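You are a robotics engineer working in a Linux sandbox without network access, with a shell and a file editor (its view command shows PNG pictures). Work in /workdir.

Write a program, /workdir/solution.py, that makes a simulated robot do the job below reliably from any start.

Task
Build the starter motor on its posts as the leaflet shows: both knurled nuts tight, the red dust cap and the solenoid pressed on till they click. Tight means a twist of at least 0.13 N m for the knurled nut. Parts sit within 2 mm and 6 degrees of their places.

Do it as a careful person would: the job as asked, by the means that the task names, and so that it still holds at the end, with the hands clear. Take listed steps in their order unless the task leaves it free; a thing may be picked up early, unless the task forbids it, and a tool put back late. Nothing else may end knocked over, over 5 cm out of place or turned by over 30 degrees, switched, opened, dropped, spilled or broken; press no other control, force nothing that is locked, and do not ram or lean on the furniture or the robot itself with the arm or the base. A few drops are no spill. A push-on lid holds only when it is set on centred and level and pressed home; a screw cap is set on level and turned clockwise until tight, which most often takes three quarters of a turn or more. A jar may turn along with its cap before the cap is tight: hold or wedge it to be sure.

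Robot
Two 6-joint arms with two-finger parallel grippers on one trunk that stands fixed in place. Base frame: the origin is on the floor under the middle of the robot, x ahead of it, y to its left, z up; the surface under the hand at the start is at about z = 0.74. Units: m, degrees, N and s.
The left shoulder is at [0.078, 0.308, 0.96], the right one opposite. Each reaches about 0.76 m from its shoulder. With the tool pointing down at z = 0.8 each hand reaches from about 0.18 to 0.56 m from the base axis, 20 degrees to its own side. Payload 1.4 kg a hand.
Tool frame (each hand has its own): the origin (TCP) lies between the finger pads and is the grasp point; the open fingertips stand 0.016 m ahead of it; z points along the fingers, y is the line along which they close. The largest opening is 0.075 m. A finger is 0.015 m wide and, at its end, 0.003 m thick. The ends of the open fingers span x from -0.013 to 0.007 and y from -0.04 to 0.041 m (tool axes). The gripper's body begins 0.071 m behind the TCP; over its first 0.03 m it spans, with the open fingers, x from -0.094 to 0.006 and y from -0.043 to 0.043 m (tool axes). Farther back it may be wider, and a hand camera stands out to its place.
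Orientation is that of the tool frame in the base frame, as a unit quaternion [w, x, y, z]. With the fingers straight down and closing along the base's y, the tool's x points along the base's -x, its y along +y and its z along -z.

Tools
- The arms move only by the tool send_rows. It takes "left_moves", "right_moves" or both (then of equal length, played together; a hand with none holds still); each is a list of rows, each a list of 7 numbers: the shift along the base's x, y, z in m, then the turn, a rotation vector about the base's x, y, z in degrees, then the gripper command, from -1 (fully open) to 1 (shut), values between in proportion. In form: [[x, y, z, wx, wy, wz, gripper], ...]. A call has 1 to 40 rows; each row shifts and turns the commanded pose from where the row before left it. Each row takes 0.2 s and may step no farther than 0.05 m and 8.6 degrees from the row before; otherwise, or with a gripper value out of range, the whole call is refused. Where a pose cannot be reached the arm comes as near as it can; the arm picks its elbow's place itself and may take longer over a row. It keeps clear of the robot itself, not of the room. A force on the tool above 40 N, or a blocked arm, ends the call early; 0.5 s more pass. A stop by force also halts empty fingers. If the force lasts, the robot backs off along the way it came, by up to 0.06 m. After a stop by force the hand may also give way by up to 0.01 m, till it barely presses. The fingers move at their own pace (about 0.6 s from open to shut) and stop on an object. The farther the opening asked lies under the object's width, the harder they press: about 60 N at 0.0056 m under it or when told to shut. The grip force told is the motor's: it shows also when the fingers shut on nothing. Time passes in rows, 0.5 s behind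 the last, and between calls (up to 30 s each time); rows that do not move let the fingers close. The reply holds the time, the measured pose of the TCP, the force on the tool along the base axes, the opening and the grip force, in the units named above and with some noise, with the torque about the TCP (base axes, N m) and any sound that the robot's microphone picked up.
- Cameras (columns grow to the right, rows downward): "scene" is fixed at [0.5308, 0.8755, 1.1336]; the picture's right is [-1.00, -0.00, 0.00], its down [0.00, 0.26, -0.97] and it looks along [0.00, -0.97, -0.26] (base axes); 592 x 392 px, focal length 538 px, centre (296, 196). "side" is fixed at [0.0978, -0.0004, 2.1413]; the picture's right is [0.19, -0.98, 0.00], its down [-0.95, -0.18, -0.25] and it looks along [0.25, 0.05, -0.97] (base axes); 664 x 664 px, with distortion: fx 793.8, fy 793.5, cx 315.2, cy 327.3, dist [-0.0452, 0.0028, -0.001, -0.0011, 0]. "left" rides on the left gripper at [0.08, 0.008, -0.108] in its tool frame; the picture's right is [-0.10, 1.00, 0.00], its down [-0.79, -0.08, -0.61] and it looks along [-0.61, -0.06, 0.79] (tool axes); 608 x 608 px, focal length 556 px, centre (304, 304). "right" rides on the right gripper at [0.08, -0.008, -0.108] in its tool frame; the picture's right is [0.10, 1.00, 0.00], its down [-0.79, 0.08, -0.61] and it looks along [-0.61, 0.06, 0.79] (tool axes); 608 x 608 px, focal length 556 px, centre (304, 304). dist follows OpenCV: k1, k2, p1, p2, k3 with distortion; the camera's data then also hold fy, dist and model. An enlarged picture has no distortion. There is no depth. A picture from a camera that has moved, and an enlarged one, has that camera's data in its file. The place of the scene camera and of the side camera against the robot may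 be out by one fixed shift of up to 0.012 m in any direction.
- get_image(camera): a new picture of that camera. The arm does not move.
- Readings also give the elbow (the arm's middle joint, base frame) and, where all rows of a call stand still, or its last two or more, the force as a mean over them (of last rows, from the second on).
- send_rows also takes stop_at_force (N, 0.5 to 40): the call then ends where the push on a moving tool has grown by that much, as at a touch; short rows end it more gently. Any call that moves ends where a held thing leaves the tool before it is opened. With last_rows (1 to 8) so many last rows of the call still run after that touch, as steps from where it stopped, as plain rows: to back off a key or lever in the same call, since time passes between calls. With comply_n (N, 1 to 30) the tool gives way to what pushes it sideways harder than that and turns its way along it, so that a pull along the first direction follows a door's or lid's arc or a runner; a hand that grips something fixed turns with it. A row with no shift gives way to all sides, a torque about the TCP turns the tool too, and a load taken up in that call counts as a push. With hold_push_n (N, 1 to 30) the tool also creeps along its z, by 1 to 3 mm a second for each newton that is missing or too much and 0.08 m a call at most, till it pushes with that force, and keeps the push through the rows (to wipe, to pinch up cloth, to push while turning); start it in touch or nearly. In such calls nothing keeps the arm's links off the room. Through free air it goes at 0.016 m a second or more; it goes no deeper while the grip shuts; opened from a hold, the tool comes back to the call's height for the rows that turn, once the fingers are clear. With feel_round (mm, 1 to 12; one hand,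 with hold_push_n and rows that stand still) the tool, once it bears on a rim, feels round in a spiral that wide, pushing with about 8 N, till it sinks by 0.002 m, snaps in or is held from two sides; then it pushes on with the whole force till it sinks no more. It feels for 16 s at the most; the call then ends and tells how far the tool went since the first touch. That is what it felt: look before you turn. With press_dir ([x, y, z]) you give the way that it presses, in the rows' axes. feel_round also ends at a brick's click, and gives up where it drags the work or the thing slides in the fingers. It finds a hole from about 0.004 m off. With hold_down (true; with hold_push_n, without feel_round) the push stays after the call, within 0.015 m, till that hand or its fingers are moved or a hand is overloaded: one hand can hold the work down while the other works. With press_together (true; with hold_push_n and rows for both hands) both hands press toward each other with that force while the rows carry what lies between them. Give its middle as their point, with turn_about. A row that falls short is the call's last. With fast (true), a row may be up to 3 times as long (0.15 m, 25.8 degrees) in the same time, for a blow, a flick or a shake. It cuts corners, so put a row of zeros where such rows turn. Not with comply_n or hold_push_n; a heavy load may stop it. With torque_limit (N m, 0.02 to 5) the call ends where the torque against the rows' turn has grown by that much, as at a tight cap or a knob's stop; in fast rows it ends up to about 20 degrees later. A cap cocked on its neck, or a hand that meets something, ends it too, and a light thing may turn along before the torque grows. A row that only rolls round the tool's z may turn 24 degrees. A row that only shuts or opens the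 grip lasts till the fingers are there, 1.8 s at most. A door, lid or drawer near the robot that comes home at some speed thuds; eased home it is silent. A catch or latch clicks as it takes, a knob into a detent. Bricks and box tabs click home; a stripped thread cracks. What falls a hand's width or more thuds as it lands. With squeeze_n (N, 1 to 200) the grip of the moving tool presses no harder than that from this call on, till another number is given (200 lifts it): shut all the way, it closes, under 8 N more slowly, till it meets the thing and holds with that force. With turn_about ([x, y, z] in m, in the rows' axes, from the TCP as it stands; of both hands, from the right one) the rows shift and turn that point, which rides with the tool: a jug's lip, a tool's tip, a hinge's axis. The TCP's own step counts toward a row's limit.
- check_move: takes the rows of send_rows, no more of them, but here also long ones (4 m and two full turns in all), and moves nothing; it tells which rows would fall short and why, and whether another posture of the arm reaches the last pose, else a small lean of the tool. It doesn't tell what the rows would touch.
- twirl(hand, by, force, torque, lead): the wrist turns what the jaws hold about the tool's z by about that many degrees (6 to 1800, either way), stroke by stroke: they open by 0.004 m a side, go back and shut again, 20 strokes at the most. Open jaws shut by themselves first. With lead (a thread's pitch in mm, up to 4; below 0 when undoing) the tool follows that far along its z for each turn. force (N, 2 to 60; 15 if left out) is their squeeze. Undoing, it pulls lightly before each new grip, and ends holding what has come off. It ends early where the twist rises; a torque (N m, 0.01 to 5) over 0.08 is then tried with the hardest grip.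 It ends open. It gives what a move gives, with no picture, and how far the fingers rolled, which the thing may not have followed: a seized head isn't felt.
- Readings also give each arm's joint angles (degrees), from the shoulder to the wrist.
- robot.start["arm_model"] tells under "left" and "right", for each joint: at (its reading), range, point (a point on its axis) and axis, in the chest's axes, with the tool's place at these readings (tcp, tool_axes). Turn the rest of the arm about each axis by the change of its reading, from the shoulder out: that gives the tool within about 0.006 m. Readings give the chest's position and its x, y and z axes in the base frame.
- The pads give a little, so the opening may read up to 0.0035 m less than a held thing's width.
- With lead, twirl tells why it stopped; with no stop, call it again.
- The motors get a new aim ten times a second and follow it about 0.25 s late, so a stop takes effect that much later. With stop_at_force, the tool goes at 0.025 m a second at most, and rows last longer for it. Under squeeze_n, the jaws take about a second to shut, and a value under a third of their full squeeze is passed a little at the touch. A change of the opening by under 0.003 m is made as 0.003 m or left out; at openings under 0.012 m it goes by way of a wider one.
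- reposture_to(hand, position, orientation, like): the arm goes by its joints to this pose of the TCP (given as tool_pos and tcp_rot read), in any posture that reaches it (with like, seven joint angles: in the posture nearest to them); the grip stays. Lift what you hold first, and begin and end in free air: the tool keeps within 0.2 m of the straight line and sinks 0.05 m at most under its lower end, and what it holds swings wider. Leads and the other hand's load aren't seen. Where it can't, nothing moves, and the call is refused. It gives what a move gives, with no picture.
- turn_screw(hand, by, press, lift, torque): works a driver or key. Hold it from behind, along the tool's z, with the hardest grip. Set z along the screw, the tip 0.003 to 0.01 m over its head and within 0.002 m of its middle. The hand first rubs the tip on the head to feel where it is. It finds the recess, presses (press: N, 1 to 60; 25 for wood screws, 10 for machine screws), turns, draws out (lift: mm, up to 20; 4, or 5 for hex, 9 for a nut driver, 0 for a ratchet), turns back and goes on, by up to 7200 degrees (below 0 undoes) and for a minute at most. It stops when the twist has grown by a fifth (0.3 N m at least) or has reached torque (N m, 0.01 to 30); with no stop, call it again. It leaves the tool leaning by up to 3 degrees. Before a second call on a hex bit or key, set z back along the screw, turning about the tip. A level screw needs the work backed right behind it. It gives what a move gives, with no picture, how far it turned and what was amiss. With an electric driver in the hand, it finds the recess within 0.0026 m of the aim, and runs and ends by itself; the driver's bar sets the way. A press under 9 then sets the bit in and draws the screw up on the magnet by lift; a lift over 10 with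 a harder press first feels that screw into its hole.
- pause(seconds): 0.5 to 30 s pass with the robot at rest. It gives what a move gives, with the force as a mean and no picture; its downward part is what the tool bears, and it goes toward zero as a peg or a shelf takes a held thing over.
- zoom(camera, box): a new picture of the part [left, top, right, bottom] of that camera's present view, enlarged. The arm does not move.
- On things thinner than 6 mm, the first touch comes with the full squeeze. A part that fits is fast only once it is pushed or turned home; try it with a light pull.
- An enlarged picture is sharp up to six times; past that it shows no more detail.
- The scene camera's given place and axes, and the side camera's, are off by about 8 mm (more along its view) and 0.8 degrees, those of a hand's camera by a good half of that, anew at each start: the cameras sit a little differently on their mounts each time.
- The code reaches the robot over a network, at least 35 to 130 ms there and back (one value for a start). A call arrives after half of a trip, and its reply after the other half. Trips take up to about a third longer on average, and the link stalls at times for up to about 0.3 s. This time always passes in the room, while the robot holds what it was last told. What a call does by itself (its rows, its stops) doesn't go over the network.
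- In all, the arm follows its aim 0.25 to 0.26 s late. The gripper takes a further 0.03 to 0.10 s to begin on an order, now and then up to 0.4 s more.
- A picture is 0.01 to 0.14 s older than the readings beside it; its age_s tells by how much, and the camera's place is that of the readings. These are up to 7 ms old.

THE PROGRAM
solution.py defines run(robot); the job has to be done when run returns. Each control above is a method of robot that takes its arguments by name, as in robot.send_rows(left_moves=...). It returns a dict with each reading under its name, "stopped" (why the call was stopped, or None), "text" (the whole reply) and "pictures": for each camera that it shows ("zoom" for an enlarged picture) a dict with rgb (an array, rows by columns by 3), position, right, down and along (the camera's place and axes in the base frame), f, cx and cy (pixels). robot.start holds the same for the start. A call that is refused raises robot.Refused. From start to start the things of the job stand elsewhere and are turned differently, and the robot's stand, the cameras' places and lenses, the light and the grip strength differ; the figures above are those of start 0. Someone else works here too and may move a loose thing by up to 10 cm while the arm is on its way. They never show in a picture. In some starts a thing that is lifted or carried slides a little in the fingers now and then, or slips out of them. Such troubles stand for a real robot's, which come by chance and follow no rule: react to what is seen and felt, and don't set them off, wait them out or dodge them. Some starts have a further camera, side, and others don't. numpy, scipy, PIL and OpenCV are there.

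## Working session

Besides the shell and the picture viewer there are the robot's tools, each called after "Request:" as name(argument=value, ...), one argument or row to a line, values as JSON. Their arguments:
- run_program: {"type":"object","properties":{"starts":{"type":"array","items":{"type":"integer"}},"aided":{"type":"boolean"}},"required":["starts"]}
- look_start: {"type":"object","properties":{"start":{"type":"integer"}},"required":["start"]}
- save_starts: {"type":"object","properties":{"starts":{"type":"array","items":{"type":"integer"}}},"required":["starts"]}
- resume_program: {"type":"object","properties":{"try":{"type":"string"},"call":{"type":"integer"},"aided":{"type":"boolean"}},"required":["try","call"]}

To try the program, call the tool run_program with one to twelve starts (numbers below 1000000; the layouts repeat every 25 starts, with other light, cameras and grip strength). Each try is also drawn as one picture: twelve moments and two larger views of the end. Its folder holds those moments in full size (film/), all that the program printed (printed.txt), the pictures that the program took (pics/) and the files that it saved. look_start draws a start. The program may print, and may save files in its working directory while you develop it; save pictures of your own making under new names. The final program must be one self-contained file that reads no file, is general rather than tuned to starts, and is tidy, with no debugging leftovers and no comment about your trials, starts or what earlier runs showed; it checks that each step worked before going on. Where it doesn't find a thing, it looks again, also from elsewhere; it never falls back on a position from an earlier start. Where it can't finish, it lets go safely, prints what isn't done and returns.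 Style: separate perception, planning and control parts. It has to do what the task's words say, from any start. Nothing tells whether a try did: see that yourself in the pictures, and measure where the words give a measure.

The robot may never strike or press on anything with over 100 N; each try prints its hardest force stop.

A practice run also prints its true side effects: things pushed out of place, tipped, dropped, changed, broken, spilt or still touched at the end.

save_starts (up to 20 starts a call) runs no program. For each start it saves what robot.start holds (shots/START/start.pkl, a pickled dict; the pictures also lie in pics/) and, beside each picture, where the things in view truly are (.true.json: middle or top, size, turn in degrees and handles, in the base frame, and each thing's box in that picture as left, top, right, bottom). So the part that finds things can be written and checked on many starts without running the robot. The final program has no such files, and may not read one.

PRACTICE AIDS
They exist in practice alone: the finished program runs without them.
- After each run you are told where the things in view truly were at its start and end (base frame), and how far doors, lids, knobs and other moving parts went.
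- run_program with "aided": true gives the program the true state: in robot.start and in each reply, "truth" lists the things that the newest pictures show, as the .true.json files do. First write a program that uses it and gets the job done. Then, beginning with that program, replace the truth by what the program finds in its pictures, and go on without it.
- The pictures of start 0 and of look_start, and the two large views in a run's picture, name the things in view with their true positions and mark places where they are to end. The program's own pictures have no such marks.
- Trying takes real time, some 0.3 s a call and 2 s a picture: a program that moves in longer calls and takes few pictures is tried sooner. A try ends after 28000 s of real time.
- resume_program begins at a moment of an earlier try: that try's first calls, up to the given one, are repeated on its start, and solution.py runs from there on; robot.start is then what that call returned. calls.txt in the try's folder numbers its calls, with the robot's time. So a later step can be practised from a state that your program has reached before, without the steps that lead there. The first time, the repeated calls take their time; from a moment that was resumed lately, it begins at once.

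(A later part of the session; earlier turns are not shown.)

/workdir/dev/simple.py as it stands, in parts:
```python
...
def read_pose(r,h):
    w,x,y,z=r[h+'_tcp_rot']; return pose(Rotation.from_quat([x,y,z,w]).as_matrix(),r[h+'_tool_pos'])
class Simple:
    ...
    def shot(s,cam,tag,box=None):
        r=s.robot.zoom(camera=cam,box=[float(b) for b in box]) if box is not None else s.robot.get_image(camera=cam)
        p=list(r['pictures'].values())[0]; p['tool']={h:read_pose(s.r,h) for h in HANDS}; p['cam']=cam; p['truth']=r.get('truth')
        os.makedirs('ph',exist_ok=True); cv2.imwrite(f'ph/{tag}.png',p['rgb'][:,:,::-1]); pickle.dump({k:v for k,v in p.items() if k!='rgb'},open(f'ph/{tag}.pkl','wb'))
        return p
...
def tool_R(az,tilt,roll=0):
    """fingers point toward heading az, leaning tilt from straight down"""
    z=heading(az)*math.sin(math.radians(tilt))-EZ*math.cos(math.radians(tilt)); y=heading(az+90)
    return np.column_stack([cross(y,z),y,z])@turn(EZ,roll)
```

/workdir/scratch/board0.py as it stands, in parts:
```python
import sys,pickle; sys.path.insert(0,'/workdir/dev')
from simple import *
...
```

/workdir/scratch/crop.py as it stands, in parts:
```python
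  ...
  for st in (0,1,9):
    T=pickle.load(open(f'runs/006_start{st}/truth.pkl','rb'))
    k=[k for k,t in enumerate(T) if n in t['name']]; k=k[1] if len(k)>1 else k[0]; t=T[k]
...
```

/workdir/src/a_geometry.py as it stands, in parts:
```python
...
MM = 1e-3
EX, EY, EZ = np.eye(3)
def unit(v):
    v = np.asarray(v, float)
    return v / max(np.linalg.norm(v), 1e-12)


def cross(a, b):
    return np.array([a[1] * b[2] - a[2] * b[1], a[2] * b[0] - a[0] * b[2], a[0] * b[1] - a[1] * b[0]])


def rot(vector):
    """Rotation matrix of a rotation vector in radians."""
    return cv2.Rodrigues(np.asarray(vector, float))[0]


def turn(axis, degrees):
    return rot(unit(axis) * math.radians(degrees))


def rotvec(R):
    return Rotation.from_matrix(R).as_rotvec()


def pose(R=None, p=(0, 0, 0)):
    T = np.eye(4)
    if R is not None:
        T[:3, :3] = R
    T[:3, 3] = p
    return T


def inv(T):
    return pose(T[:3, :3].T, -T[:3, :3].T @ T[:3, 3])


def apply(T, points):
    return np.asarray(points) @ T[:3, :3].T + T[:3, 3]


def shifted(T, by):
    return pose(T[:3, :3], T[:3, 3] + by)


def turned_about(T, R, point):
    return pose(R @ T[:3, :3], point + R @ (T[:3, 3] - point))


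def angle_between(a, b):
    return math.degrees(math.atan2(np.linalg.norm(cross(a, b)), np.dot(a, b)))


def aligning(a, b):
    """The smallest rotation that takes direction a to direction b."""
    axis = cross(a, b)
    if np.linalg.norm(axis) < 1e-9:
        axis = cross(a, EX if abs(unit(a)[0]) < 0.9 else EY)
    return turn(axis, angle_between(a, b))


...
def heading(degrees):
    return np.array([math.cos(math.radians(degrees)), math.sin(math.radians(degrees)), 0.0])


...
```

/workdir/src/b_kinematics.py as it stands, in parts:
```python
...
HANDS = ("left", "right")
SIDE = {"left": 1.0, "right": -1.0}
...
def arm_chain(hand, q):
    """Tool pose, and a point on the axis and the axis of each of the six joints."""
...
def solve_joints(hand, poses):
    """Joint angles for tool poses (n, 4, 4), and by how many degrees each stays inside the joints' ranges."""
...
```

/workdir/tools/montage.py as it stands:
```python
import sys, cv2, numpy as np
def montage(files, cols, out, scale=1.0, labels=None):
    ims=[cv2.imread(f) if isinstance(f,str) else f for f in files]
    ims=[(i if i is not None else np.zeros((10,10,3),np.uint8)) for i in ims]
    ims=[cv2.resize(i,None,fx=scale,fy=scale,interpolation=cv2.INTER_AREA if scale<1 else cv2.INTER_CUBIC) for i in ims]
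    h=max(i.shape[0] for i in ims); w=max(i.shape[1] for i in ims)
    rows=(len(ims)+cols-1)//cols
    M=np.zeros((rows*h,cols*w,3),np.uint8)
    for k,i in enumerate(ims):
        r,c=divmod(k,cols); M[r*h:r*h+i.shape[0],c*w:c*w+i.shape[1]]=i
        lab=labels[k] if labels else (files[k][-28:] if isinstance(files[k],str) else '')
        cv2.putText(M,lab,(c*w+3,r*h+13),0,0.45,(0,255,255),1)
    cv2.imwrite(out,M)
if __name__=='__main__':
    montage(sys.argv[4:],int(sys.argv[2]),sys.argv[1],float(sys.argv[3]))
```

Request:
run_program(
  starts=[1],
  aided=true,
)

```text
start 1: the program ran to its end; ended at 179 s after 268 calls; force stops 0; side effects: none; picture: runs/008_start1/film.png
truly, at the start (base frame, m): pinion drive middle [0.481, -0.22, 0.773], turned 127.0 degrees; shift fork middle [0.557, 0.219, 0.76], turned 133.0 degrees; ring gear middle [0.329, 0.314, 0.75], turned -25.0 degrees; planet carrier middle [0.453, -0.318, 0.753], turned -165.0 degrees; planet gear middle [0.558, -0.277, 0.756], turned -31.0 degrees; planet gear middle [0.614, -0.178, 0.747], turned -90.0 degrees; planet gear middle [0.544, -0.238, 0.756], turned 28.0 degrees; gear cover plate middle [0.511, 0.336, 0.746], turned -177.0 degrees; starter armature middle [0.626, -0.011, 0.791], turned -21.0 degrees; field frame middle [0.631, 0.083, 0.786], turned 178.0 degrees; brush plate middle [0.415, 0.101, 0.759], turned -88.0 degrees; end bracket middle [0.389, 0.22, 0.764], turned 89.0 degrees; solenoid plunger middle [0.274, -0.272, 0.762], turned 109.0 degrees; return spring middle [0.517, -0.174, 0.763], turned 177.0 degrees; knurled nut middle [0.638, -0.268, 0.746], turned 7.0 degrees; knurled nut middle [0.309, 0.032, 0.758], turned 48.0 degrees
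truly, at the end (base frame, m): pinion drive middle [0.481, -0.22, 0.773], turned 127.0 degrees; shift fork middle [0.557, 0.219, 0.76], turned 133.0 degrees; ring gear middle [0.329, 0.314, 0.75], turned -25.0 degrees; planet carrier middle [0.453, -0.318, 0.753], turned -165.0 degrees; planet gear middle [0.558, -0.277, 0.756], turned -31.0 degrees; planet gear middle [0.614, -0.178, 0.747], turned -90.0 degrees; planet gear middle [0.544, -0.238, 0.756], turned 28.0 degrees; gear cover plate middle [0.511, 0.336, 0.746], turned -177.0 degrees; starter armature middle [0.626, -0.011, 0.791], turned -21.0 degrees; field frame middle [0.631, 0.083, 0.786], turned 178.0 degrees; brush plate middle [0.415, 0.101, 0.759], turned -88.0 degrees; end bracket middle [0.389, 0.22, 0.764], turned 89.0 degrees; solenoid plunger middle [0.274, -0.272, 0.762], turned 109.0 degrees; return spring middle [0.517, -0.174, 0.763], turned 177.0 degrees; knurled nut middle [0.638, -0.268, 0.746], turned 7.0 degrees; knurled nut middle [0.309, 0.032, 0.758], turned 48.0 degrees
-1 0.0748
-0.5 0.0559
0 0.0378
0.5 0.0189
STOP stopped in row 12 (right hand): the arm was blocked; the commanded pose is now the measured one
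```

```bash
cd /workdir; R=runs/008_start1/ph; python3 - <<'E'
import cv2,numpy as np,sys,pickle
sys.path.insert(0,'tools'); sys.path.insert(0,'dev'); from montage import montage; from simple import *
ims=[]
for n,g in (('all_x',-1),('all_y',1),('all_y2',1),('tip_x',-1),('tip_y',1),('tip_y2',1)):
    im=(255*(cv2.imread(f'runs/008_start1/ph/{n}_{g}.png')/255.)**0.7).astype(np.uint8); p=pickle.load(open(f'runs/008_start1/ph/{n}_{g}.pkl','rb'))
    print(n,'mm/px',1e3*((p['tool']['left'][:3,3]-p['position'])@p['along'])/p['f']); ims.append(im)
montage(ims,3,'scratch/m1.png')
E
```

```text
all_x mm/px 0.442005596004573
all_y mm/px 0.4409311610306925
all_y2 mm/px 0.4388529641419905
tip_x mm/px 0.22131574824500616
tip_y mm/px 0.22085691206113303
tip_y2 mm/px 0.21981596919281565
```

View /workdir/scratch/m1.png

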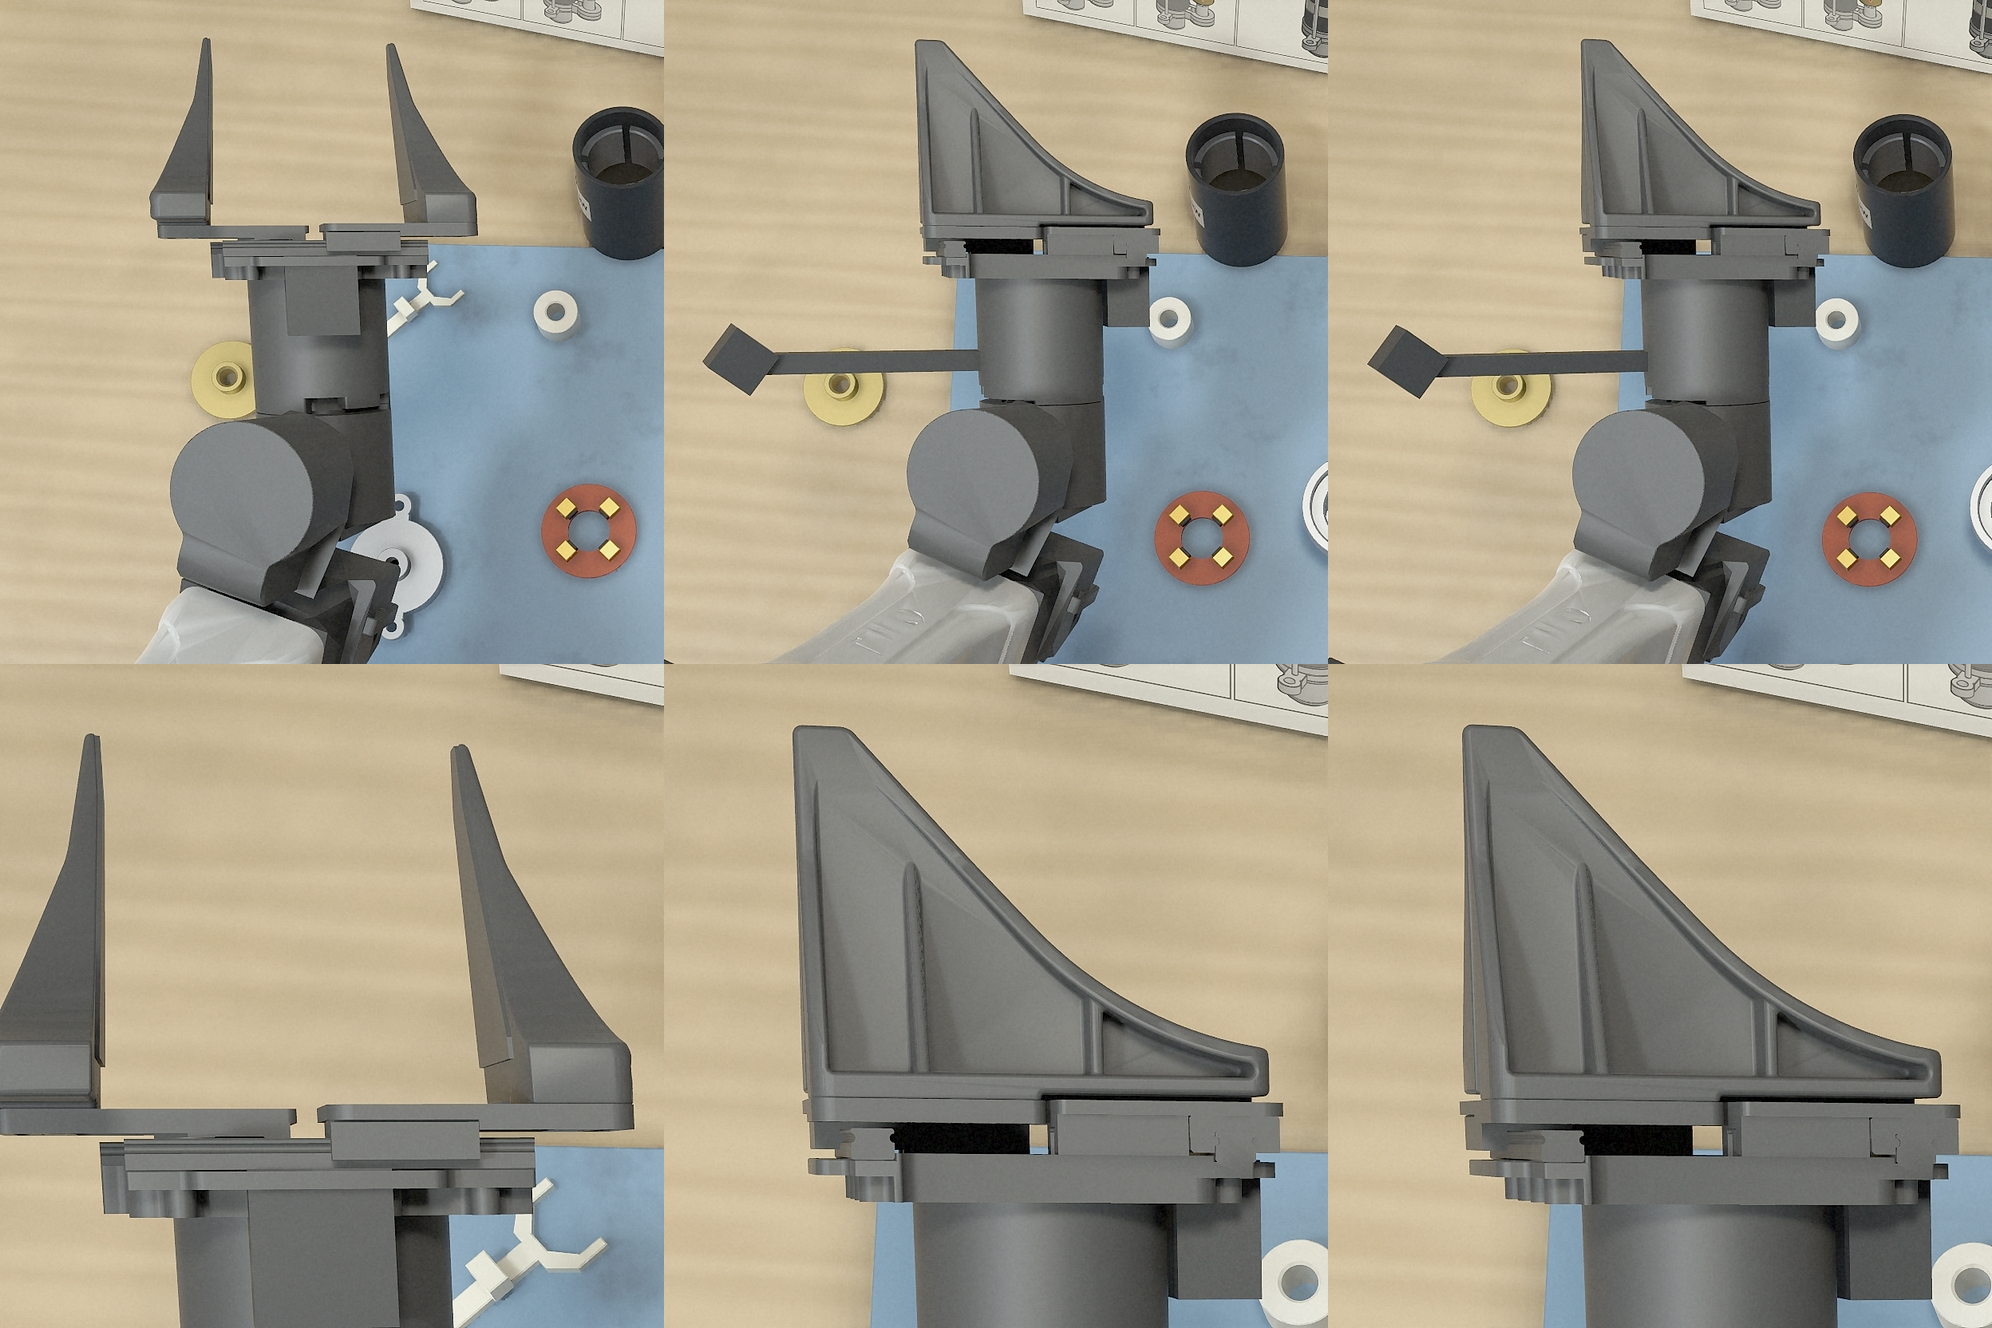

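```bash
cd /workdir
cat > src/c_solids.py <<'E'
from a_geometry import *
from scipy.spatial import ConvexHull

SKIN = 0.06 * MM


class Tube:
    """A cylinder along z, in mm. Bevels: outer bottom, outer top, inner bottom, inner top."""

    def __init__(self, r, z0, z1, paint, bore=0.0, bevels=(), at=(0.0, 0.0), rough=0.0, outline=True):
        self.r, self.z0, self.z1, self.bore = r * MM, z0 * MM, z1 * MM, bore * MM
        self.bevels = [b * MM for b in (tuple(bevels) + (0.0,) * 4)[:4]]
        self.at, self.paint, self.rough, self.outline = np.array(at) * MM, paint, rough * MM, outline

    def profile(self):
        low, high, low_in, high_in = self.bevels
        r, bore, z0, z1 = self.r, self.bore, self.z0, self.z1
        corners = np.array([(bore + low_in, z0), (r - low, z0), (r, z0 + low), (r, z1 - high), (r - high, z1),
                            (bore + high_in, z1), (bore, z1 - high_in), (bore, z0 + low_in)])
        return corners[np.linalg.norm(corners - np.roll(corners, 1, 0), axis=1) > 1e-9]

    def edges(self):
        corners = self.profile()
        for before, (r, z), after in zip(np.roll(corners, 1, 0), corners, np.roll(corners, -1, 0)):
            if r > 0:
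                count = int(np.clip(4 * math.sqrt(r / MM), 7, 22)) * 4
                a = (np.arange(count) + 0.5) * 2 * np.pi / count
                out = np.stack([np.cos(a), np.sin(a), 0 * a], 1)
                faces = [out * d[1] - EZ * d[0] for d in (unit((r, z) - before), unit(after - (r, z)))]
                rough = self.rough if r > (self.r + self.bore) / 2 else 0.0
                yield out * r + [*self.at, z], np.cross(EZ, out), *faces, rough

    def cores(self):
        low, high, low_in, high_in = self.bevels
        hole = self.bore + SKIN if self.bore else 0.0
        ends, inner = max(low, high), max(low_in, high_in)
        yield (*self.at, self.r - SKIN, hole, self.z0 + max(low, low_in) + SKIN, self.z1 - max(high, high_in) - SKIN)
        if ends or inner:
            yield (*self.at, self.r - ends - SKIN, hole + inner, self.z0 + SKIN, self.z1 - SKIN)

    def surface(self):
        corners = self.profile()
        for a, b in zip(corners, np.roll(corners, -1, 0)):
            for r, z in np.linspace(a, b, int(np.linalg.norm(b - a) / (4 * MM)) + 1, endpoint=False):
                if r > 0 and np.linalg.norm(b - a) > 1.5 * MM:
                    t = np.linspace(0, 2 * np.pi, int(r / (0.65 * MM)) + 4, endpoint=False)
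                    yield np.stack([r * np.cos(t), r * np.sin(t), z + 0 * t], 1) + [*self.at, 0]


class Block:
    """A convex solid between two matching outlines, in mm."""

    def __init__(self, bottom, top, paint, outline=True):
        self.bottom, self.top = np.array(bottom, float) * MM, np.array(top, float) * MM
        self.paint, self.outline = paint, outline
        self.planes = np.unique(ConvexHull(np.vstack([self.bottom, self.top])).equations.round(7), axis=0)

    def lines(self):
        yield from zip(self.bottom, np.roll(self.bottom, -1, 0))
        yield from zip(self.top, np.roll(self.top, -1, 0))
        yield from zip(self.bottom, self.top)

    def edges(self):
        for a, b in self.lines():
            length = np.linalg.norm(b - a)
            count = int(np.clip(length / (1.6 * MM), 1, 10 + length / (8 * MM)))
            points = a + np.outer((np.arange(count) + 0.5) / count, b - a)
            faces = self.planes[np.argsort(-(self.planes[:, :3] @ (a + b) / 2 + self.planes[:, 3]))[:2], :3]
            yield points, *(np.tile(v, (count, 1)) for v in (unit(b - a), *faces)), 0.0

    def surface(self):
        for a, b in self.lines():
            yield np.linspace(a, b, int(np.linalg.norm(b - a) / (5 * MM)) + 2)


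def prism(outline, z0, z1, paint, **options):
    return Block([(x, y, z0) for x, y in outline], [(x, y, z1) for x, y in outline], paint, **options)


def box(x0, x1, y0, y1, z0, z1, paint, yaw=0.0, **options):
    corners = np.array([(x0, y0), (x1, y0), (x1, y1), (x0, y1)]) @ turn(EZ, yaw)[:2, :2].T
    return prism(corners, z0, z1, paint, **options)


class Shape:
    """A rigid body made of tubes and blocks: its edges as a camera sees them, ray hits and distances."""

    def __init__(self, solids):
        self.solids = solids
        tubes = [s for s in solids if isinstance(s, Tube)]
        blocks = [s for s in solids if isinstance(s, Block)]
        self.walls = [s for s in tubes if s.outline]
        self.cores = np.array([c for s in tubes for c in s.cores()]).reshape(-1, 6)
        most = max([len(s.planes) for s in blocks], default=1)
        self.planes = np.array([np.resize(s.planes, (most, 4)) for s in blocks]).reshape(-1, most, 4)
        self.paints = [s.paint for s in tubes for _ in s.cores()] + [s.paint for s in blocks]
        self.skin = np.vstack([p for s in solids for p in s.surface()])
        self.middle = (self.skin.min(0) + self.skin.max(0)) / 2
        self.radius = np.linalg.norm(self.skin - self.middle, axis=1).max() + MM
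        self._edges = None

    def edges(self):
        """Rows of point, tangent, the normals of the two faces, and roughness."""
        if self._edges is None:
            rows = np.vstack([np.c_[p, t, m, n, np.full(len(p), rough)]
                              for s in self.solids if s.outline for p, t, m, n, rough in s.edges()])
            free = [self.distance(rows[:, :3] + 0.25 * MM * rows[:, a:a + 3]
                                  - 0.1 * MM * rows[:, b:b + 3]) > SKIN for a, b in ((6, 9), (9, 6))]
            beyond = [self.distance(rows[:, :3] + 0.4 * MM * rows[:, a:a + 3]
                                    - 0.2 * MM * rows[:, b:b + 3]) < 0 for a, b in ((6, 9), (9, 6))]
            flush = [self.distance(rows[:, :3] + 0.4 * MM * rows[:, a:a + 3]
                                   + 0.2 * MM * rows[:, b:b + 3]) > 0.1 * MM for a, b in ((6, 9), (9, 6))]
            seam = (beyond[0] & flush[0]) | (beyond[1] & flush[1])
            self._edges = rows[(free[0] | free[1]) & ~seam]
        return self._edges

    def limbs(self, eye):
        for s in self.walls:
            offset = eye[:2] - s.at
            far = math.hypot(*offset)
            if far > s.r * 1.05:
                z0, z1 = s.z0 + s.bevels[0], s.z1 - s.bevels[1]
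                count = int(np.clip((z1 - z0) / (1.5 * MM), 1, 10 + (z1 - z0) / (6 * MM)))
                rows = np.zeros((2, count, 5))
                for k, side in enumerate((-1, 1)):
                    a = math.atan2(offset[1], offset[0]) + side * math.acos(s.r / far)
                    rows[k, :, :2] = s.at + s.r * np.array([math.cos(a), math.sin(a)])
                rows[:, :, 2] = z0 + (np.arange(count) + 0.5) / count * (z1 - z0)
                rows[:, :, 3] = s.rough / 2
                yield rows.reshape(-1, 5)

    def outline(self, eye, most=600):
        """Edge points that are in view from eye: points, tangents, roughness, and whether each is a contour."""
        rows = self.edges()
        ray = eye - rows[:, :3]
        facing = [(ray * rows[:, k:k + 3]).sum(1) > 0 for k in (6, 9)]
        keep = facing[0] | facing[1]
        limbs = np.vstack([np.zeros((0, 5)), *self.limbs(eye)])
        points = np.vstack([rows[keep, :3], limbs[:, :3]])
        tangents = np.vstack([rows[keep, 3:6], np.tile(EZ, (len(limbs), 1))])
        rough = np.r_[rows[keep, 12], limbs[:, 3]]
        contour = np.r_[(facing[0] ^ facing[1])[keep], np.ones(len(limbs), bool)]
        pick = np.arange(len(points))
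        if len(pick) > 2 * most:
            pick = np.linspace(0, len(pick) - 1, 2 * most).astype(int)
        pick = pick[np.isinf(self.cast(eye, points[pick])[0])]
        return points[pick], tangents[pick], rough[pick], contour[pick]

    def cast(self, eye, points):
        """Where (0 to 1, or inf) the rays from eye to the points first enter the shape, and which solid they hit."""
        ray = points - eye
        ray = np.where(np.abs(ray) < 1e-9, 1e-9, ray)
        entries = []
        if len(self.cores):
            cx, cy, r, bore, z0, z1 = self.cores.T
            ox, oy = eye[0] - cx, eye[1] - cy
            a = (ray[:, 0] ** 2 + ray[:, 1] ** 2)[:, None]
            mid = -(ray[:, :1] * ox + ray[:, 1:2] * oy) / a
            miss = ox * ox + oy * oy - a * mid * mid
            outer, inner = (np.sqrt(np.maximum(v * v - miss, 0) / a) for v in (r, bore))
            ta, tb = (z0 - eye[2]) / ray[:, 2:], (z1 - eye[2]) / ray[:, 2:]
            enter = np.maximum(np.maximum(np.minimum(ta, tb), mid - outer), 0)
            leave = np.minimum(np.minimum(np.maximum(ta, tb), mid + outer), 1)
            enter = np.where(np.abs(enter - mid) < inner, mid + inner, enter)
            entries.append(np.where(enter < leave, enter, np.inf))
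        if len(self.planes):
            rate = np.einsum("nk,bpk->nbp", ray, self.planes[..., :3]) + 1e-15
            t = -(self.planes[..., :3] @ eye + self.planes[..., 3] + SKIN) / rate
            enter = np.maximum(np.where(rate < 0, t, 0).max(2), 0)
            leave = np.minimum(np.where(rate > 0, t, 1).min(2), 1)
            entries.append(np.where(enter < leave, enter, np.inf))
        entries = np.hstack(entries)
        return entries.min(1), entries.argmin(1)

    def distance(self, points):
        """Signed distance of the points from the surface, never too large."""
        nearest = np.full(len(points), np.inf)
        if len(self.cores):
            cx, cy, r, bore, z0, z1 = self.cores.T
            rho = np.hypot(points[:, :1] - cx, points[:, 1:2] - cy)
            across = np.maximum(rho - r, np.where(bore > 0, bore - rho, -1))
            along = np.maximum(z0 - points[:, 2:], points[:, 2:] - z1)
            outside = np.hypot(np.maximum(across, 0), np.maximum(along, 0))
            nearest = (outside + np.minimum(np.maximum(across, along), 0)).min(1) - SKIN
        if len(self.planes):
            heights = points @ self.planes[..., :3].reshape(-1, 3).T + self.planes[..., 3].ravel()
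            nearest = np.minimum(nearest, heights.reshape(len(points), *self.planes.shape[:2]).max(2).min(1))
        return nearest


def hidden(eye, points, bodies):
    """Which points lie behind any of the bodies, each a (shape, pose)."""
    mask = np.zeros(len(points), bool)
    ray = points - eye
    length = np.linalg.norm(ray, axis=1)
    for shape, T in bodies:
        middle = apply(T, shape.middle) - eye
        along = np.clip(ray @ middle / length ** 2, 0, 1)
        near = ~mask & (np.linalg.norm(ray * along[:, None] - middle, axis=1) < shape.radius)
        if near.any():
            back = inv(T)
            mask[near] = np.isfinite(shape.cast(apply(back, eye), apply(back, points[near]))[0])
    return mask
E
cat > src/e_fitting.py <<'E'
from c_solids import *


class View:
    """A picture with its camera's pose (x right, y down, z ahead)."""

    def __init__(self, rgb, f, centre, camera):
        self.rgb, self.f, self.centre, self.camera = rgb, f, np.array(centre, float), camera
        self.size = np.array(rgb.shape[1::-1])
        self._levels = {}

    @property
    def eye(self):
        return self.camera[:3, 3]

    def project(self, points):
        local = (np.asarray(points) - self.eye) @ self.camera[:3, :3]
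        return local[..., :2] / np.maximum(local[..., 2:], 1e-3) * self.f + self.centre

    def rays(self, pixels):
        flat = (np.asarray(pixels, float) - self.centre) / self.f
        return np.concatenate([flat, np.ones_like(flat[..., :1])], -1) @ self.camera[:3, :3].T

    def on_level(self, pixels, z):
        rays = self.rays(pixels)
        return self.eye + rays * ((z - self.eye[2]) / np.minimum(rays[..., 2:], -1e-3))

    def pixel_size(self, point):
        return max((point - self.eye) @ self.camera[:3, 2], 0.02) / self.f

    def shows(self, pixels, border=3):
        return ((pixels > border) & (pixels < self.size - border)).all(-1)

    def gradients(self, level):
        """Colour gradients of the picture shrunk by 2**level, in units of its noise floor."""
        if level not in self._levels:
            image = np.log(self.rgb.astype(np.float32) + 30)
            if level:
                image = cv2.resize(image, None, fx=0.5 ** level, fy=0.5 ** level, interpolation=cv2.INTER_AREA)
            image = cv2.GaussianBlur(image, (0, 0), 0.7 if level else 0.9)
            gx, gy = cv2.Scharr(image, -1, 1, 0) / 32, cv2.Scharr(image, -1, 0, 1) / 32
            floor = max(3.0 * np.median(np.sqrt((gx[::3, ::3] ** 2 + gy[::3, ::3] ** 2).sum(2))), 0.016)
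            self._levels[level] = np.dstack([gx, gy]) / min(floor, 0.04)
        return self._levels[level]

    def find_edges(self, pixels, normals, spread):
        """Offsets (pixels) along the normals to the likeliest edges near by, and how distinct those are (0 to 1)."""
        level = int(np.clip(math.log2(max(np.median(spread), 1) / 1.6), 0, 3))
        scale = 2 ** level
        reach = int(min(3 * np.max(spread) / scale + 2, 24))
        steps = np.arange(-reach, reach + 1, dtype=np.float32)
        spots = ((pixels / scale - 0.5)[:, None] + normals[:, None] * steps[:, None]).astype(np.float32)
        g = cv2.remap(self.gradients(level), spots[..., 0], spots[..., 1], cv2.INTER_LINEAR)
        nx, ny = (normals[:, None, k:k + 1].astype(np.float32) for k in (0, 1))
        across = ((g[..., :3] * nx + g[..., 3:] * ny) ** 2).sum(2)
        aligned = across / ((g ** 2).sum(2) + 1e-6)
        g = np.sqrt(across)
        before, here, after = g[:, :-2], g[:, 1:-1], g[:, 2:]
        offsets = (steps[1:-1] + 0.5 * (after - before) / np.maximum(2 * here - before - after, 1e-6)) * scale
        distinct = (across / (across + 1) * aligned ** 3)[:, 1:-1] * ((here >= before) & (here > after))
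        merit = distinct * np.sqrt(here) / (1 + (offsets / spread[:, None]) ** 2 / 2) ** 2
        rows, best = np.arange(len(pixels)), merit.argmax(1)
        found = distinct[rows, best]
        return np.where(found > 0, offsets[rows, best], 0.0), found


def seen_edges(shape, T, view, occluders=(), most=600):
    """The edge points of a shape at pose T that a view shows, in the shape's frame."""
    edges = shape.outline(apply(inv(T), view.eye), most)
    points = apply(T, edges[0])
    keep = view.shows(view.project(points)) & ((points - view.eye) @ view.camera[:3, 2] > 0.03)
    keep[keep] = ~hidden(view.eye, points[keep], occluders)
    return [e[keep] for e in edges]


def project_edges(view, T, points, tangents):
    """World points, their pixels, the edges' normals in the picture, and pixels moved along those per metre."""
    world = apply(T, points)
    R = view.camera[:3, :3]
    local, along = (world - view.eye) @ R, tangents @ T[:3, :3].T @ R
    flat = local[:, :2] / local[:, 2:]
    direction = along[:, :2] - flat * along[:, 2:]
    normals = direction[:, ::-1] * [1, -1] / (np.linalg.norm(direction, axis=1, keepdims=True) + 1e-9)
    rates = np.c_[normals, -(normals * flat).sum(1)] * (view.f / local[:, 2:]) @ R.T
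    return world, flat * view.f + view.centre, normals, rates


def stiffness(shift, tilt, R=None):
    """Information matrix of a pose from its spreads (mm, degrees; one or three values) along the axes R."""
    spreads = np.r_[np.broadcast_to(shift, 3) * MM, np.radians(np.broadcast_to(tilt, 3))]
    axes = np.kron(np.eye(2), np.eye(3) if R is None else R)
    return axes @ np.diag(spreads ** -2.0) @ axes.T


class Fit:
    """A fitted pose, the share of its edges that the pictures bear out, and its information about a pivot."""

    def __init__(self, T, score, count, information, pivot):
        self.T, self.score, self.count, self.information, self.pivot = T, score, count, information, pivot


def fit_pose(shape, start, views, prior, occluders=(), slack=2.0, pivot=None, expected=None, most=600, finest=1.0):
    """Pulls a shape's edges onto the edges of the views. slack (mm) is how far off the start may be.

    prior is the information matrix about the pose expected (the start if left out), for shifts of the pivot
    (in the shape's frame) and turns about it."""
    pivot = shape.middle if pivot is None else pivot
    expected = start if expected is None else expected
    T, information, score, count = start, prior, 0.0, 0
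    sizes = [view.pixel_size(apply(T, pivot)) for view in views]
    spread, spreads = slack * MM, []
    while spread > finest * min(sizes) * 1.2:
        spreads.append(spread)
        spread *= 0.62
    spreads += [finest * min(sizes)] * 2
    for stage, spread in enumerate(spreads):
        if stage % 3 == 0 or stage == len(spreads) - 1:
            edges = [seen_edges(shape, T, view, occluders, most) for view in views]
        matches = []
        for view, size, (points, tangents, rough, contour) in zip(views, sizes, edges):
            if len(points) > 3:
                _, pixels, normals, _ = project_edges(view, T, points, tangents)
                width = np.hypot(max(spread / size, finest), rough / size)
                offsets, distinct = view.find_edges(pixels, normals, width)
                weight = np.where(contour, 1.0, 0.6)
                matches.append((view, points, tangents, pixels + normals * offsets[:, None], distinct, width, weight))
        if not matches:
            return Fit(T, 0.0, 0, prior, pivot)
        for _ in range(3):
            centre = apply(T, pivot)
            error = np.r_[centre - apply(expected, pivot), rotvec(T[:3, :3] @ expected[:3, :3].T)]
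            information, pull, borne, total, count = prior.copy(), -prior @ error, 0.0, 0.0, 0
            for view, points, tangents, targets, distinct, width, weight in matches:
                world, pixels, normals, rates = project_edges(view, T, points, tangents)
                residual = ((targets - pixels) * normals).sum(1)
                J = np.c_[rates, np.cross(world - centre, rates)]
                w = distinct * weight / (1 + (residual / width) ** 2) ** 1.5 / (2 * width) ** 2
                information += (J.T * w) @ J
                pull += J.T @ (w * residual)
                borne += (weight * np.minimum(distinct * 1.5, 1) / (1 + (residual / width / 1.5) ** 4)).sum()
                total += weight.sum()
                count += len(points)
            step = np.linalg.solve(information, pull)
            T = shifted(turned_about(T, rot(step[3:]), centre), step[:3])
            score = borne / total
    return Fit(T, score, count, information, pivot)


def orientation_maps(view, level):
    """For each of eight edge directions, how well each pixel of the shrunk picture shows an edge that way."""
    key = ("orientation", level)
    if key not in view._levels:
        g = view.gradients(level)
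        total = (g ** 2).sum(2)
        maps = []
        for a in np.arange(8) * np.pi / 8:
            across = ((g[..., :3] * math.cos(a) + g[..., 3:] * math.sin(a)) ** 2).sum(2)
            maps.append(across / (across + 3) * (across / (total + 1e-6)) ** 4)
        maps = np.array(maps, np.float32)
        clutter = cv2.blur(maps.mean(0), (9, 9))
        view._levels[key] = np.pad(maps - clutter, ((0, 0), (128, 128), (128, 128)))
    return view._levels[key]


def slide_search(shape, T, view, reach, occluders=(), grain=0.7, most=150, edges=None):
    """Slides a shape across the picture by up to reach (mm); gives the best match's merit and shift in pixels."""
    size = view.pixel_size(apply(T, shape.middle))
    level = int(np.clip(round(math.log2(grain * MM / size)), 0, 3))
    scale = 2 ** level
    points, tangents, _, contour = edges or seen_edges(shape, T, view, occluders, most)
    if len(points) < 8:
        return 0.0, np.zeros(2)
    _, pixels, normals, _ = project_edges(view, T, points, tangents)
    maps = orientation_maps(view, level)
    w = int(np.clip(reach * MM / size / scale, 1, 120))
    bins = np.round(np.arctan2(normals[:, 1], normals[:, 0]) * 8 / np.pi).astype(int) % 8
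    spots = np.clip(pixels / scale, 0, view.size / scale - 1).astype(int) + 128
    total = np.zeros((2 * w + 1, 2 * w + 1), np.float32)
    for k, (u, v), outer in zip(bins.tolist(), spots.tolist(), contour.tolist()):
        patch = maps[k, v - w:v + w + 1, u - w:u + w + 1]
        total += patch if outer else 0.6 * patch
    v, u = np.unravel_index(total.argmax(), total.shape)
    return total[v, u] / np.where(contour, 1.0, 0.6).sum(), np.array([u - w, v - w], float) * scale


def slid(T, view, shift, point, level=False):
    """The pose moved so that point goes by shift pixels: at the same depth, or with level at the same height."""
    pixel = view.project(point) + shift
    if level:
        return shifted(T, view.on_level(pixel, point[2]) - point)
    return shifted(T, view.eye + view.rays(pixel) * ((point - view.eye) @ view.camera[:3, 2]) - point)
E
R=runs/008_start1/ph; ls $R/*.png | grep -v full | xargs -n1 basename | tr '\n' ' '; python3 tools/montage.py scratch/m1.png 3 1.0 $R/housing_left{0,1}.png $R/housing_right1.png $R/housingb_right{0,1,2}.png
```

```text
all_x_-1.png all_x_1.png all_y2_-1.png all_y2_1.png all_y_-1.png all_y_1.png brush_plate10_left0.png brush_plate10_left1.png brush_plate10_left2.png cap_right0.png cap_right1.png cap_right2.png end_bracket11_left0.png end_bracket11_left1.png end_bracket11_left2.png gear_cover_plate7_left0.png gear_cover_plate7_left1.png gear_cover_plate7_left2.png housing_left0.png housing_left1.png housing_left2.png housing_right0.png housing_right1.png housing_right2.png housingb_left0.png housingb_left1.png housingb_left2.png housingb_right0.png housingb_right1.png housingb_right2.png knurled_nut15_left0.png knurled_nut15_left1.png knurled_nut15_left2.png own_-0.5.png own_-1.png own_0.5.png own_0.png owntip_-0.5_-1.png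 owntip_-0.5_1.png owntip_-1_-1.png owntip_-1_1.png owntip_0.5_-1.png owntip_0.5_1.png owntip_0_-1.png owntip_0_1.png pinion_drive0_right0.png pinion_drive0_right1.png pinion_drive0_right2.png planet_carrier3_right0.png planet_carrier3_right1.png planet_carrier3_right2.png planet_gear4_right0.png planet_gear4_right1.png planet_gear4_right2.png planet_gear6_right0.png planet_gear6_right1.png planet_gear6_right2.png return_spring13_right0.png return_spring13_right1.png return_spring13_right2.png ring_gear2_left0.png ring_gear2_left1.png ring_gear2_left2.png shift_fork1_left0.png shift_fork1_left1.png shift_fork1_left2.png side.png solenoid_plunger12_right0.png solenoid_plunger12_right1.png solenoid_plunger12_right2.png solenoid_right0.png solenoid_right1.png solenoid_right2.png tip_x_-1.png tip_x_1.png tip_y2_-1.png tip_y2_1.png tip_y_-1.png tip_y_1.png 
```

View /workdir/scratch/m1.png

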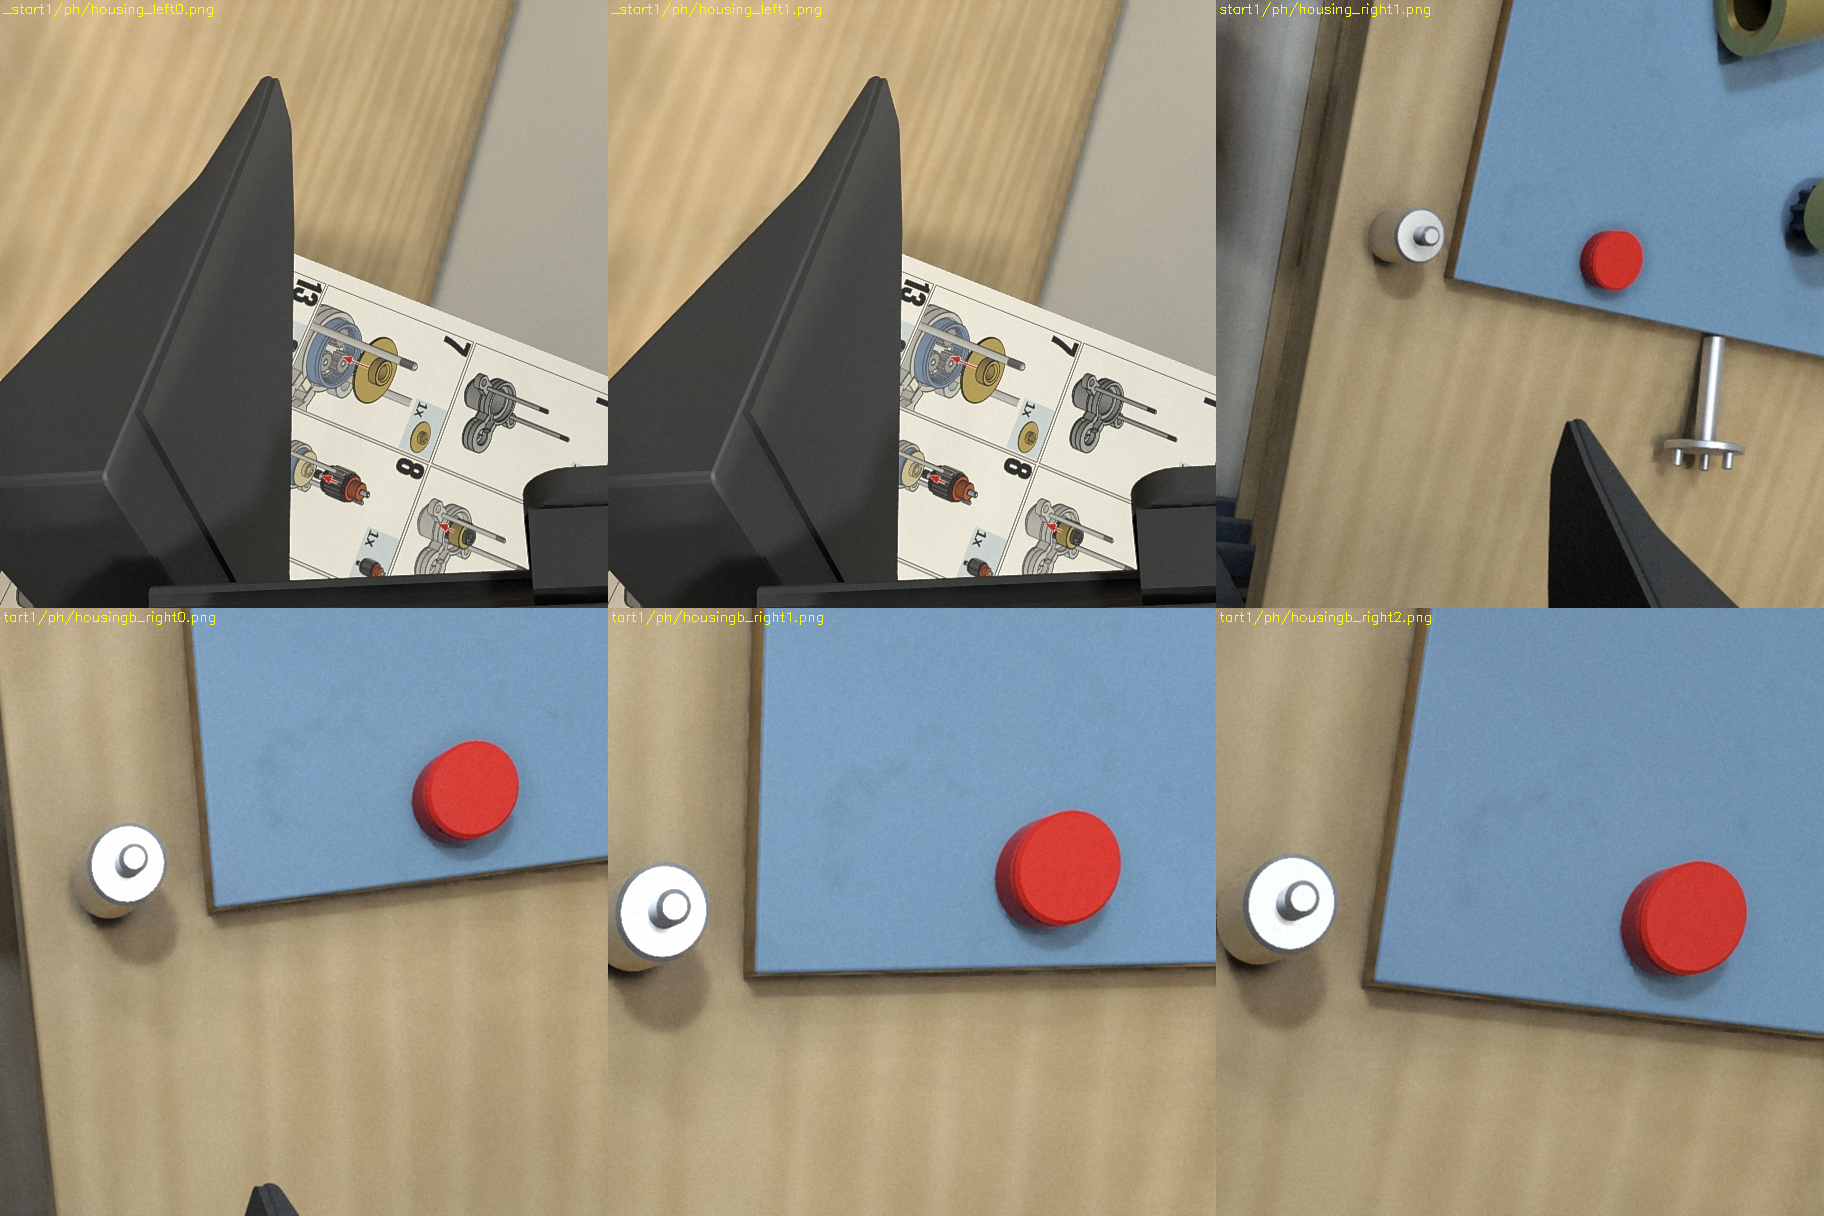

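```bash
cd /workdir; python3 - <<'E'
import sys,pickle,glob,os
sys.path.insert(0,'dev'); from simple import *
fs=sorted(glob.glob('runs/008_start1/ph/*_full.pkl'),key=os.path.getmtime)
for f in fs[::2]:
    p=pickle.load(open(f,'rb')); T=p['tool'][p['cam']]; q,m=solve_joints(p['cam'],T)
    print(os.path.basename(f)[:-9],T[:3,3].round(3),q[0].round(0),m.round(0))
E
```

```text
shift_fork1_left0 [0.533 0.204 1.08 ] [   8.    4.  137.  -49.   68. -118.] [0.]
shift_fork1_left2 [0.533 0.204 1.081] [   8.    4.  137.  -49.   68. -118.] [0.]
ring_gear2_left1 [0.347 0.343 1.067] [ -23.  -56.  164.  -10.   51. -107.] [11.]
gear_cover_plate7_left0 [0.523 0.363 1.067] [  -5.   -2.  139.  -41.   84. -102.] [16.]
gear_cover_plate7_left2 [0.514 0.375 1.069] [ 12.  41.  65.  58. 174. -28.] [4.]
brush_plate10_left1 [0.458 0.266 1.07 ] [ 30.  20. 113. -26. 178. -83.] [0.]
end_bracket11_left0 [0.442 0.296 1.078] [   9.    3.  162.  -88.   96. -118.] [-0.]
end_bracket11_left2 [0.449 0.376 1.073] [ 13.  35.  68.  86. 167.   1.] [2.]
knurled_nut15_left1 [0.503 0.271 1.067] [ 22.   3. 113.   7. 131. -80.] [38.]
housing_left0 [0.563 0.263 1.066] [ 21.  60.  14.  87. 145. -31.] [-0.]
housing_left2 [0.565 0.263 1.059] [ 21.  54.  26.  79. 144. -32.] [3.]
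housingb_left1 [0.645 0.234 1.099] [ 21.  56.  21.  58. 136. -77.] [1.]
pinion_drive0_right0 [ 0.464 -0.266  1.002] [-12.  14.  94.  61.  62. 111.] [7.]
pinion_drive0_right2 [ 0.493 -0.212  0.998] [  1.  27.  72.  75.  76. 118.] [0.]
planet_carrier3_right1 [ 0.478 -0.259  0.996] [-6. 37. 56. 86. 74. 63.] [2.]
planet_gear4_right0 [ 0.518 -0.266  0.991] [-7. 45. 44. 85. 70. 56.] [3.]
planet_gear4_right2 [ 0.512 -0.266  0.993] [-7. 44. 45. 85. 70. 56.] [3.]
planet_gear6_right1 [ 0.489 -0.197  0.986] [  6.  16.  91.  54.  83. 118.] [0.]
solenoid_plunger12_right0 [ 0.213 -0.294  0.995] [-16.  -6. 112.  88.  75.   3.] [0.]
solenoid_plunger12_right2 [ 0.219 -0.423  0.994] [-57. -38. 132.  69.  81. 118.] [0.]
return_spring13_right1 [ 0.225 -0.429  0.991] [-56. -34. 131.  69.  81. 118.] [-0.]
housing_right0 [ 0.185 -0.343  0.997] [-58. -16. 124.  88.  66.  26.] [0.]
housing_right2 [ 0.186 -0.363  0.993] [-56.  -9. 119.  87.  69.  13.] [1.]
housingb_right1 [ 0.2   -0.346  0.994] [-52. -13. 121.  88.  71.  44.] [0.]
solenoid_right0 [ 0.228 -0.319  0.979] [ 10. -20. 122.  73. 114.  29.] [15.]
solenoid_right2 [ 0.261 -0.392  0.977] [ -31.  -23.  124.   72.   68. -118.] [0.]
cap_right1 [ 0.285 -0.275  0.97 ] [ 25. -16. 123.  70. 100. -95.] [18.]
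```

```bash
cd /workdir
cat >> dev/simple.py <<'E'
CAM_AT={h:np.array([0.08,0.008*SIDE[h],-0.108]) for h in HANDS}
def cam_in_tool(start,h):
    p=start['pictures'][h]; return inv(read_pose(start,h))@pose(np.column_stack([p['right'],p['down'],p['along']]),p['position'])
def gojoint(s,h,T,grip=None,**kw):
    if grip is not None: s.grip[h]=grip
    q0=solve_joints(h,s.cmd[h])[0][0]; q1=solve_joints(h,T)[0][0]; n=1
    while True:
        P=[arm_chain(h,q0+(q1-q0)*k/n)[0] for k in range(n+1)]; P[0]=s.cmd[h]
        if all(gap(a,b)[0]<0.045 and gap(a,b)[1]<8.3 for a,b in zip(P,P[1:])): break
        n+=1
    low=min(p[2,3] for p in P)
    rows=[[float(v) for v in list(b[:3,3]-a[:3,3])+list(np.degrees(rotvec(b[:3,:3]@a[:3,:3].T)))+[s.grip[h]]] for a,b in zip(P,P[1:])]
    while rows:
        s.r=s.robot.send_rows(**{h+'_moves':rows[:40]},**kw); rows=rows[40:]
    s.cmd[h]=T
    if s.r['stopped']: print('STOP',s.r['stopped']); s.cmd[h]=read_pose(s.r,h)
    return s.r
def look_options(h,C,c,dists,zmin=0.985):
    out=[]
    for el in (20,30,40,50,60,70,80,89):
        for az in range(-120,121,15):
            d=heading(az)*math.cos(math.radians(el))-EZ*math.sin(math.radians(el))
            local=C[:3,:3]@unit([0,-0.27,1]); A=aligning(local,d)
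            for roll in range(0,360,15):
                R=turn(d,roll)@A
                for dist in dists: out.append((d,pose(R,c-d*dist-R@C[:3,3]),dist))
    Ts=np.array([o[1] for o in out]); q,m=solve_joints(h,Ts); cam=Ts[:,:3,3]+Ts[:,:3,:3]@np.array([0.087,0,-0.122])
    ok=(m>8)&(Ts[:,2,3]>zmin)&(cam[:,2]>zmin)&(Ts[:,0,3]<0.58)&(Ts[:,0,3]>0.22)&(Ts[:,1,3]*SIDE[h]>-0.1)&(abs(q[:,4]-90)<45)&(abs(q[:,5])<70)&(Ts[:,2,2]<-0.3)
    return [o for o,k in zip(out,ok) if k]
E
cat > solution.py <<'E'
import sys; sys.path.insert(0,'/workdir/dev')
from simple import *
def run(robot):
    s=Simple(robot); C={h:cam_in_tool(robot.start,h) for h in HANDS}
    gojoint(s,'right',pose(tool_R(-40,15),[0.25,-0.45,1.02]))
    things=[t for t in robot.start['truth']]
    H=np.array([0.45,-0.025,0.84])
    targets=[(t['name'].replace(' ','_')+str(k),np.array(t['centre']),max(t['size'])) for k,t in enumerate(things) if k not in (6,15)]
    targets+=[('housing',H,0.2),('housingb',H+[0,-0.025,-0.035],0.11),('solenoid',np.array([0.44,-0.15,0.775]),0.1),('cap',np.array([0.39,-0.265,0.757]),0.04)]
    pickle.dump(things,open('truth.pkl','wb'))
    for h in HANDS:
        for name,c,size in targets:
            if 'housing' not in name and (c[1]>0)!=(h=='left'): continue
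            got=look_options(h,C[h],c,(0.27,0.33,0.4)); chosen=[]
            for k in range(4 if 'housing' in name else 3):
                if not got: break
                d,T,dist=max(got,key=lambda g:min([angle_between(g[0],e) for e in chosen]+[40 if chosen else -angle_between(g[0],-EZ)])-g[2]*100); chosen.append(d)
                gojoint(s,h,T); gojoint(s,h,T); p=s.shot(h,f'{name}_{h}{k}_full'); u=project(p,c); w=min(max(556/dist*(size*0.6+0.025),51),200)
                u=np.clip(u,w,608-w); s.shot(h,f'{name}_{h}{k}',[u[0]-w,u[1]-w,u[0]+w,u[1]+w])
                print(name,k,np.round(gap(T,read_pose(s.r,h)),4))
        gojoint(s,h,pose(tool_R(SIDE[h]*40,15),[0.25,SIDE[h]*0.45,1.02]))
E
```

```text
(no output)
```

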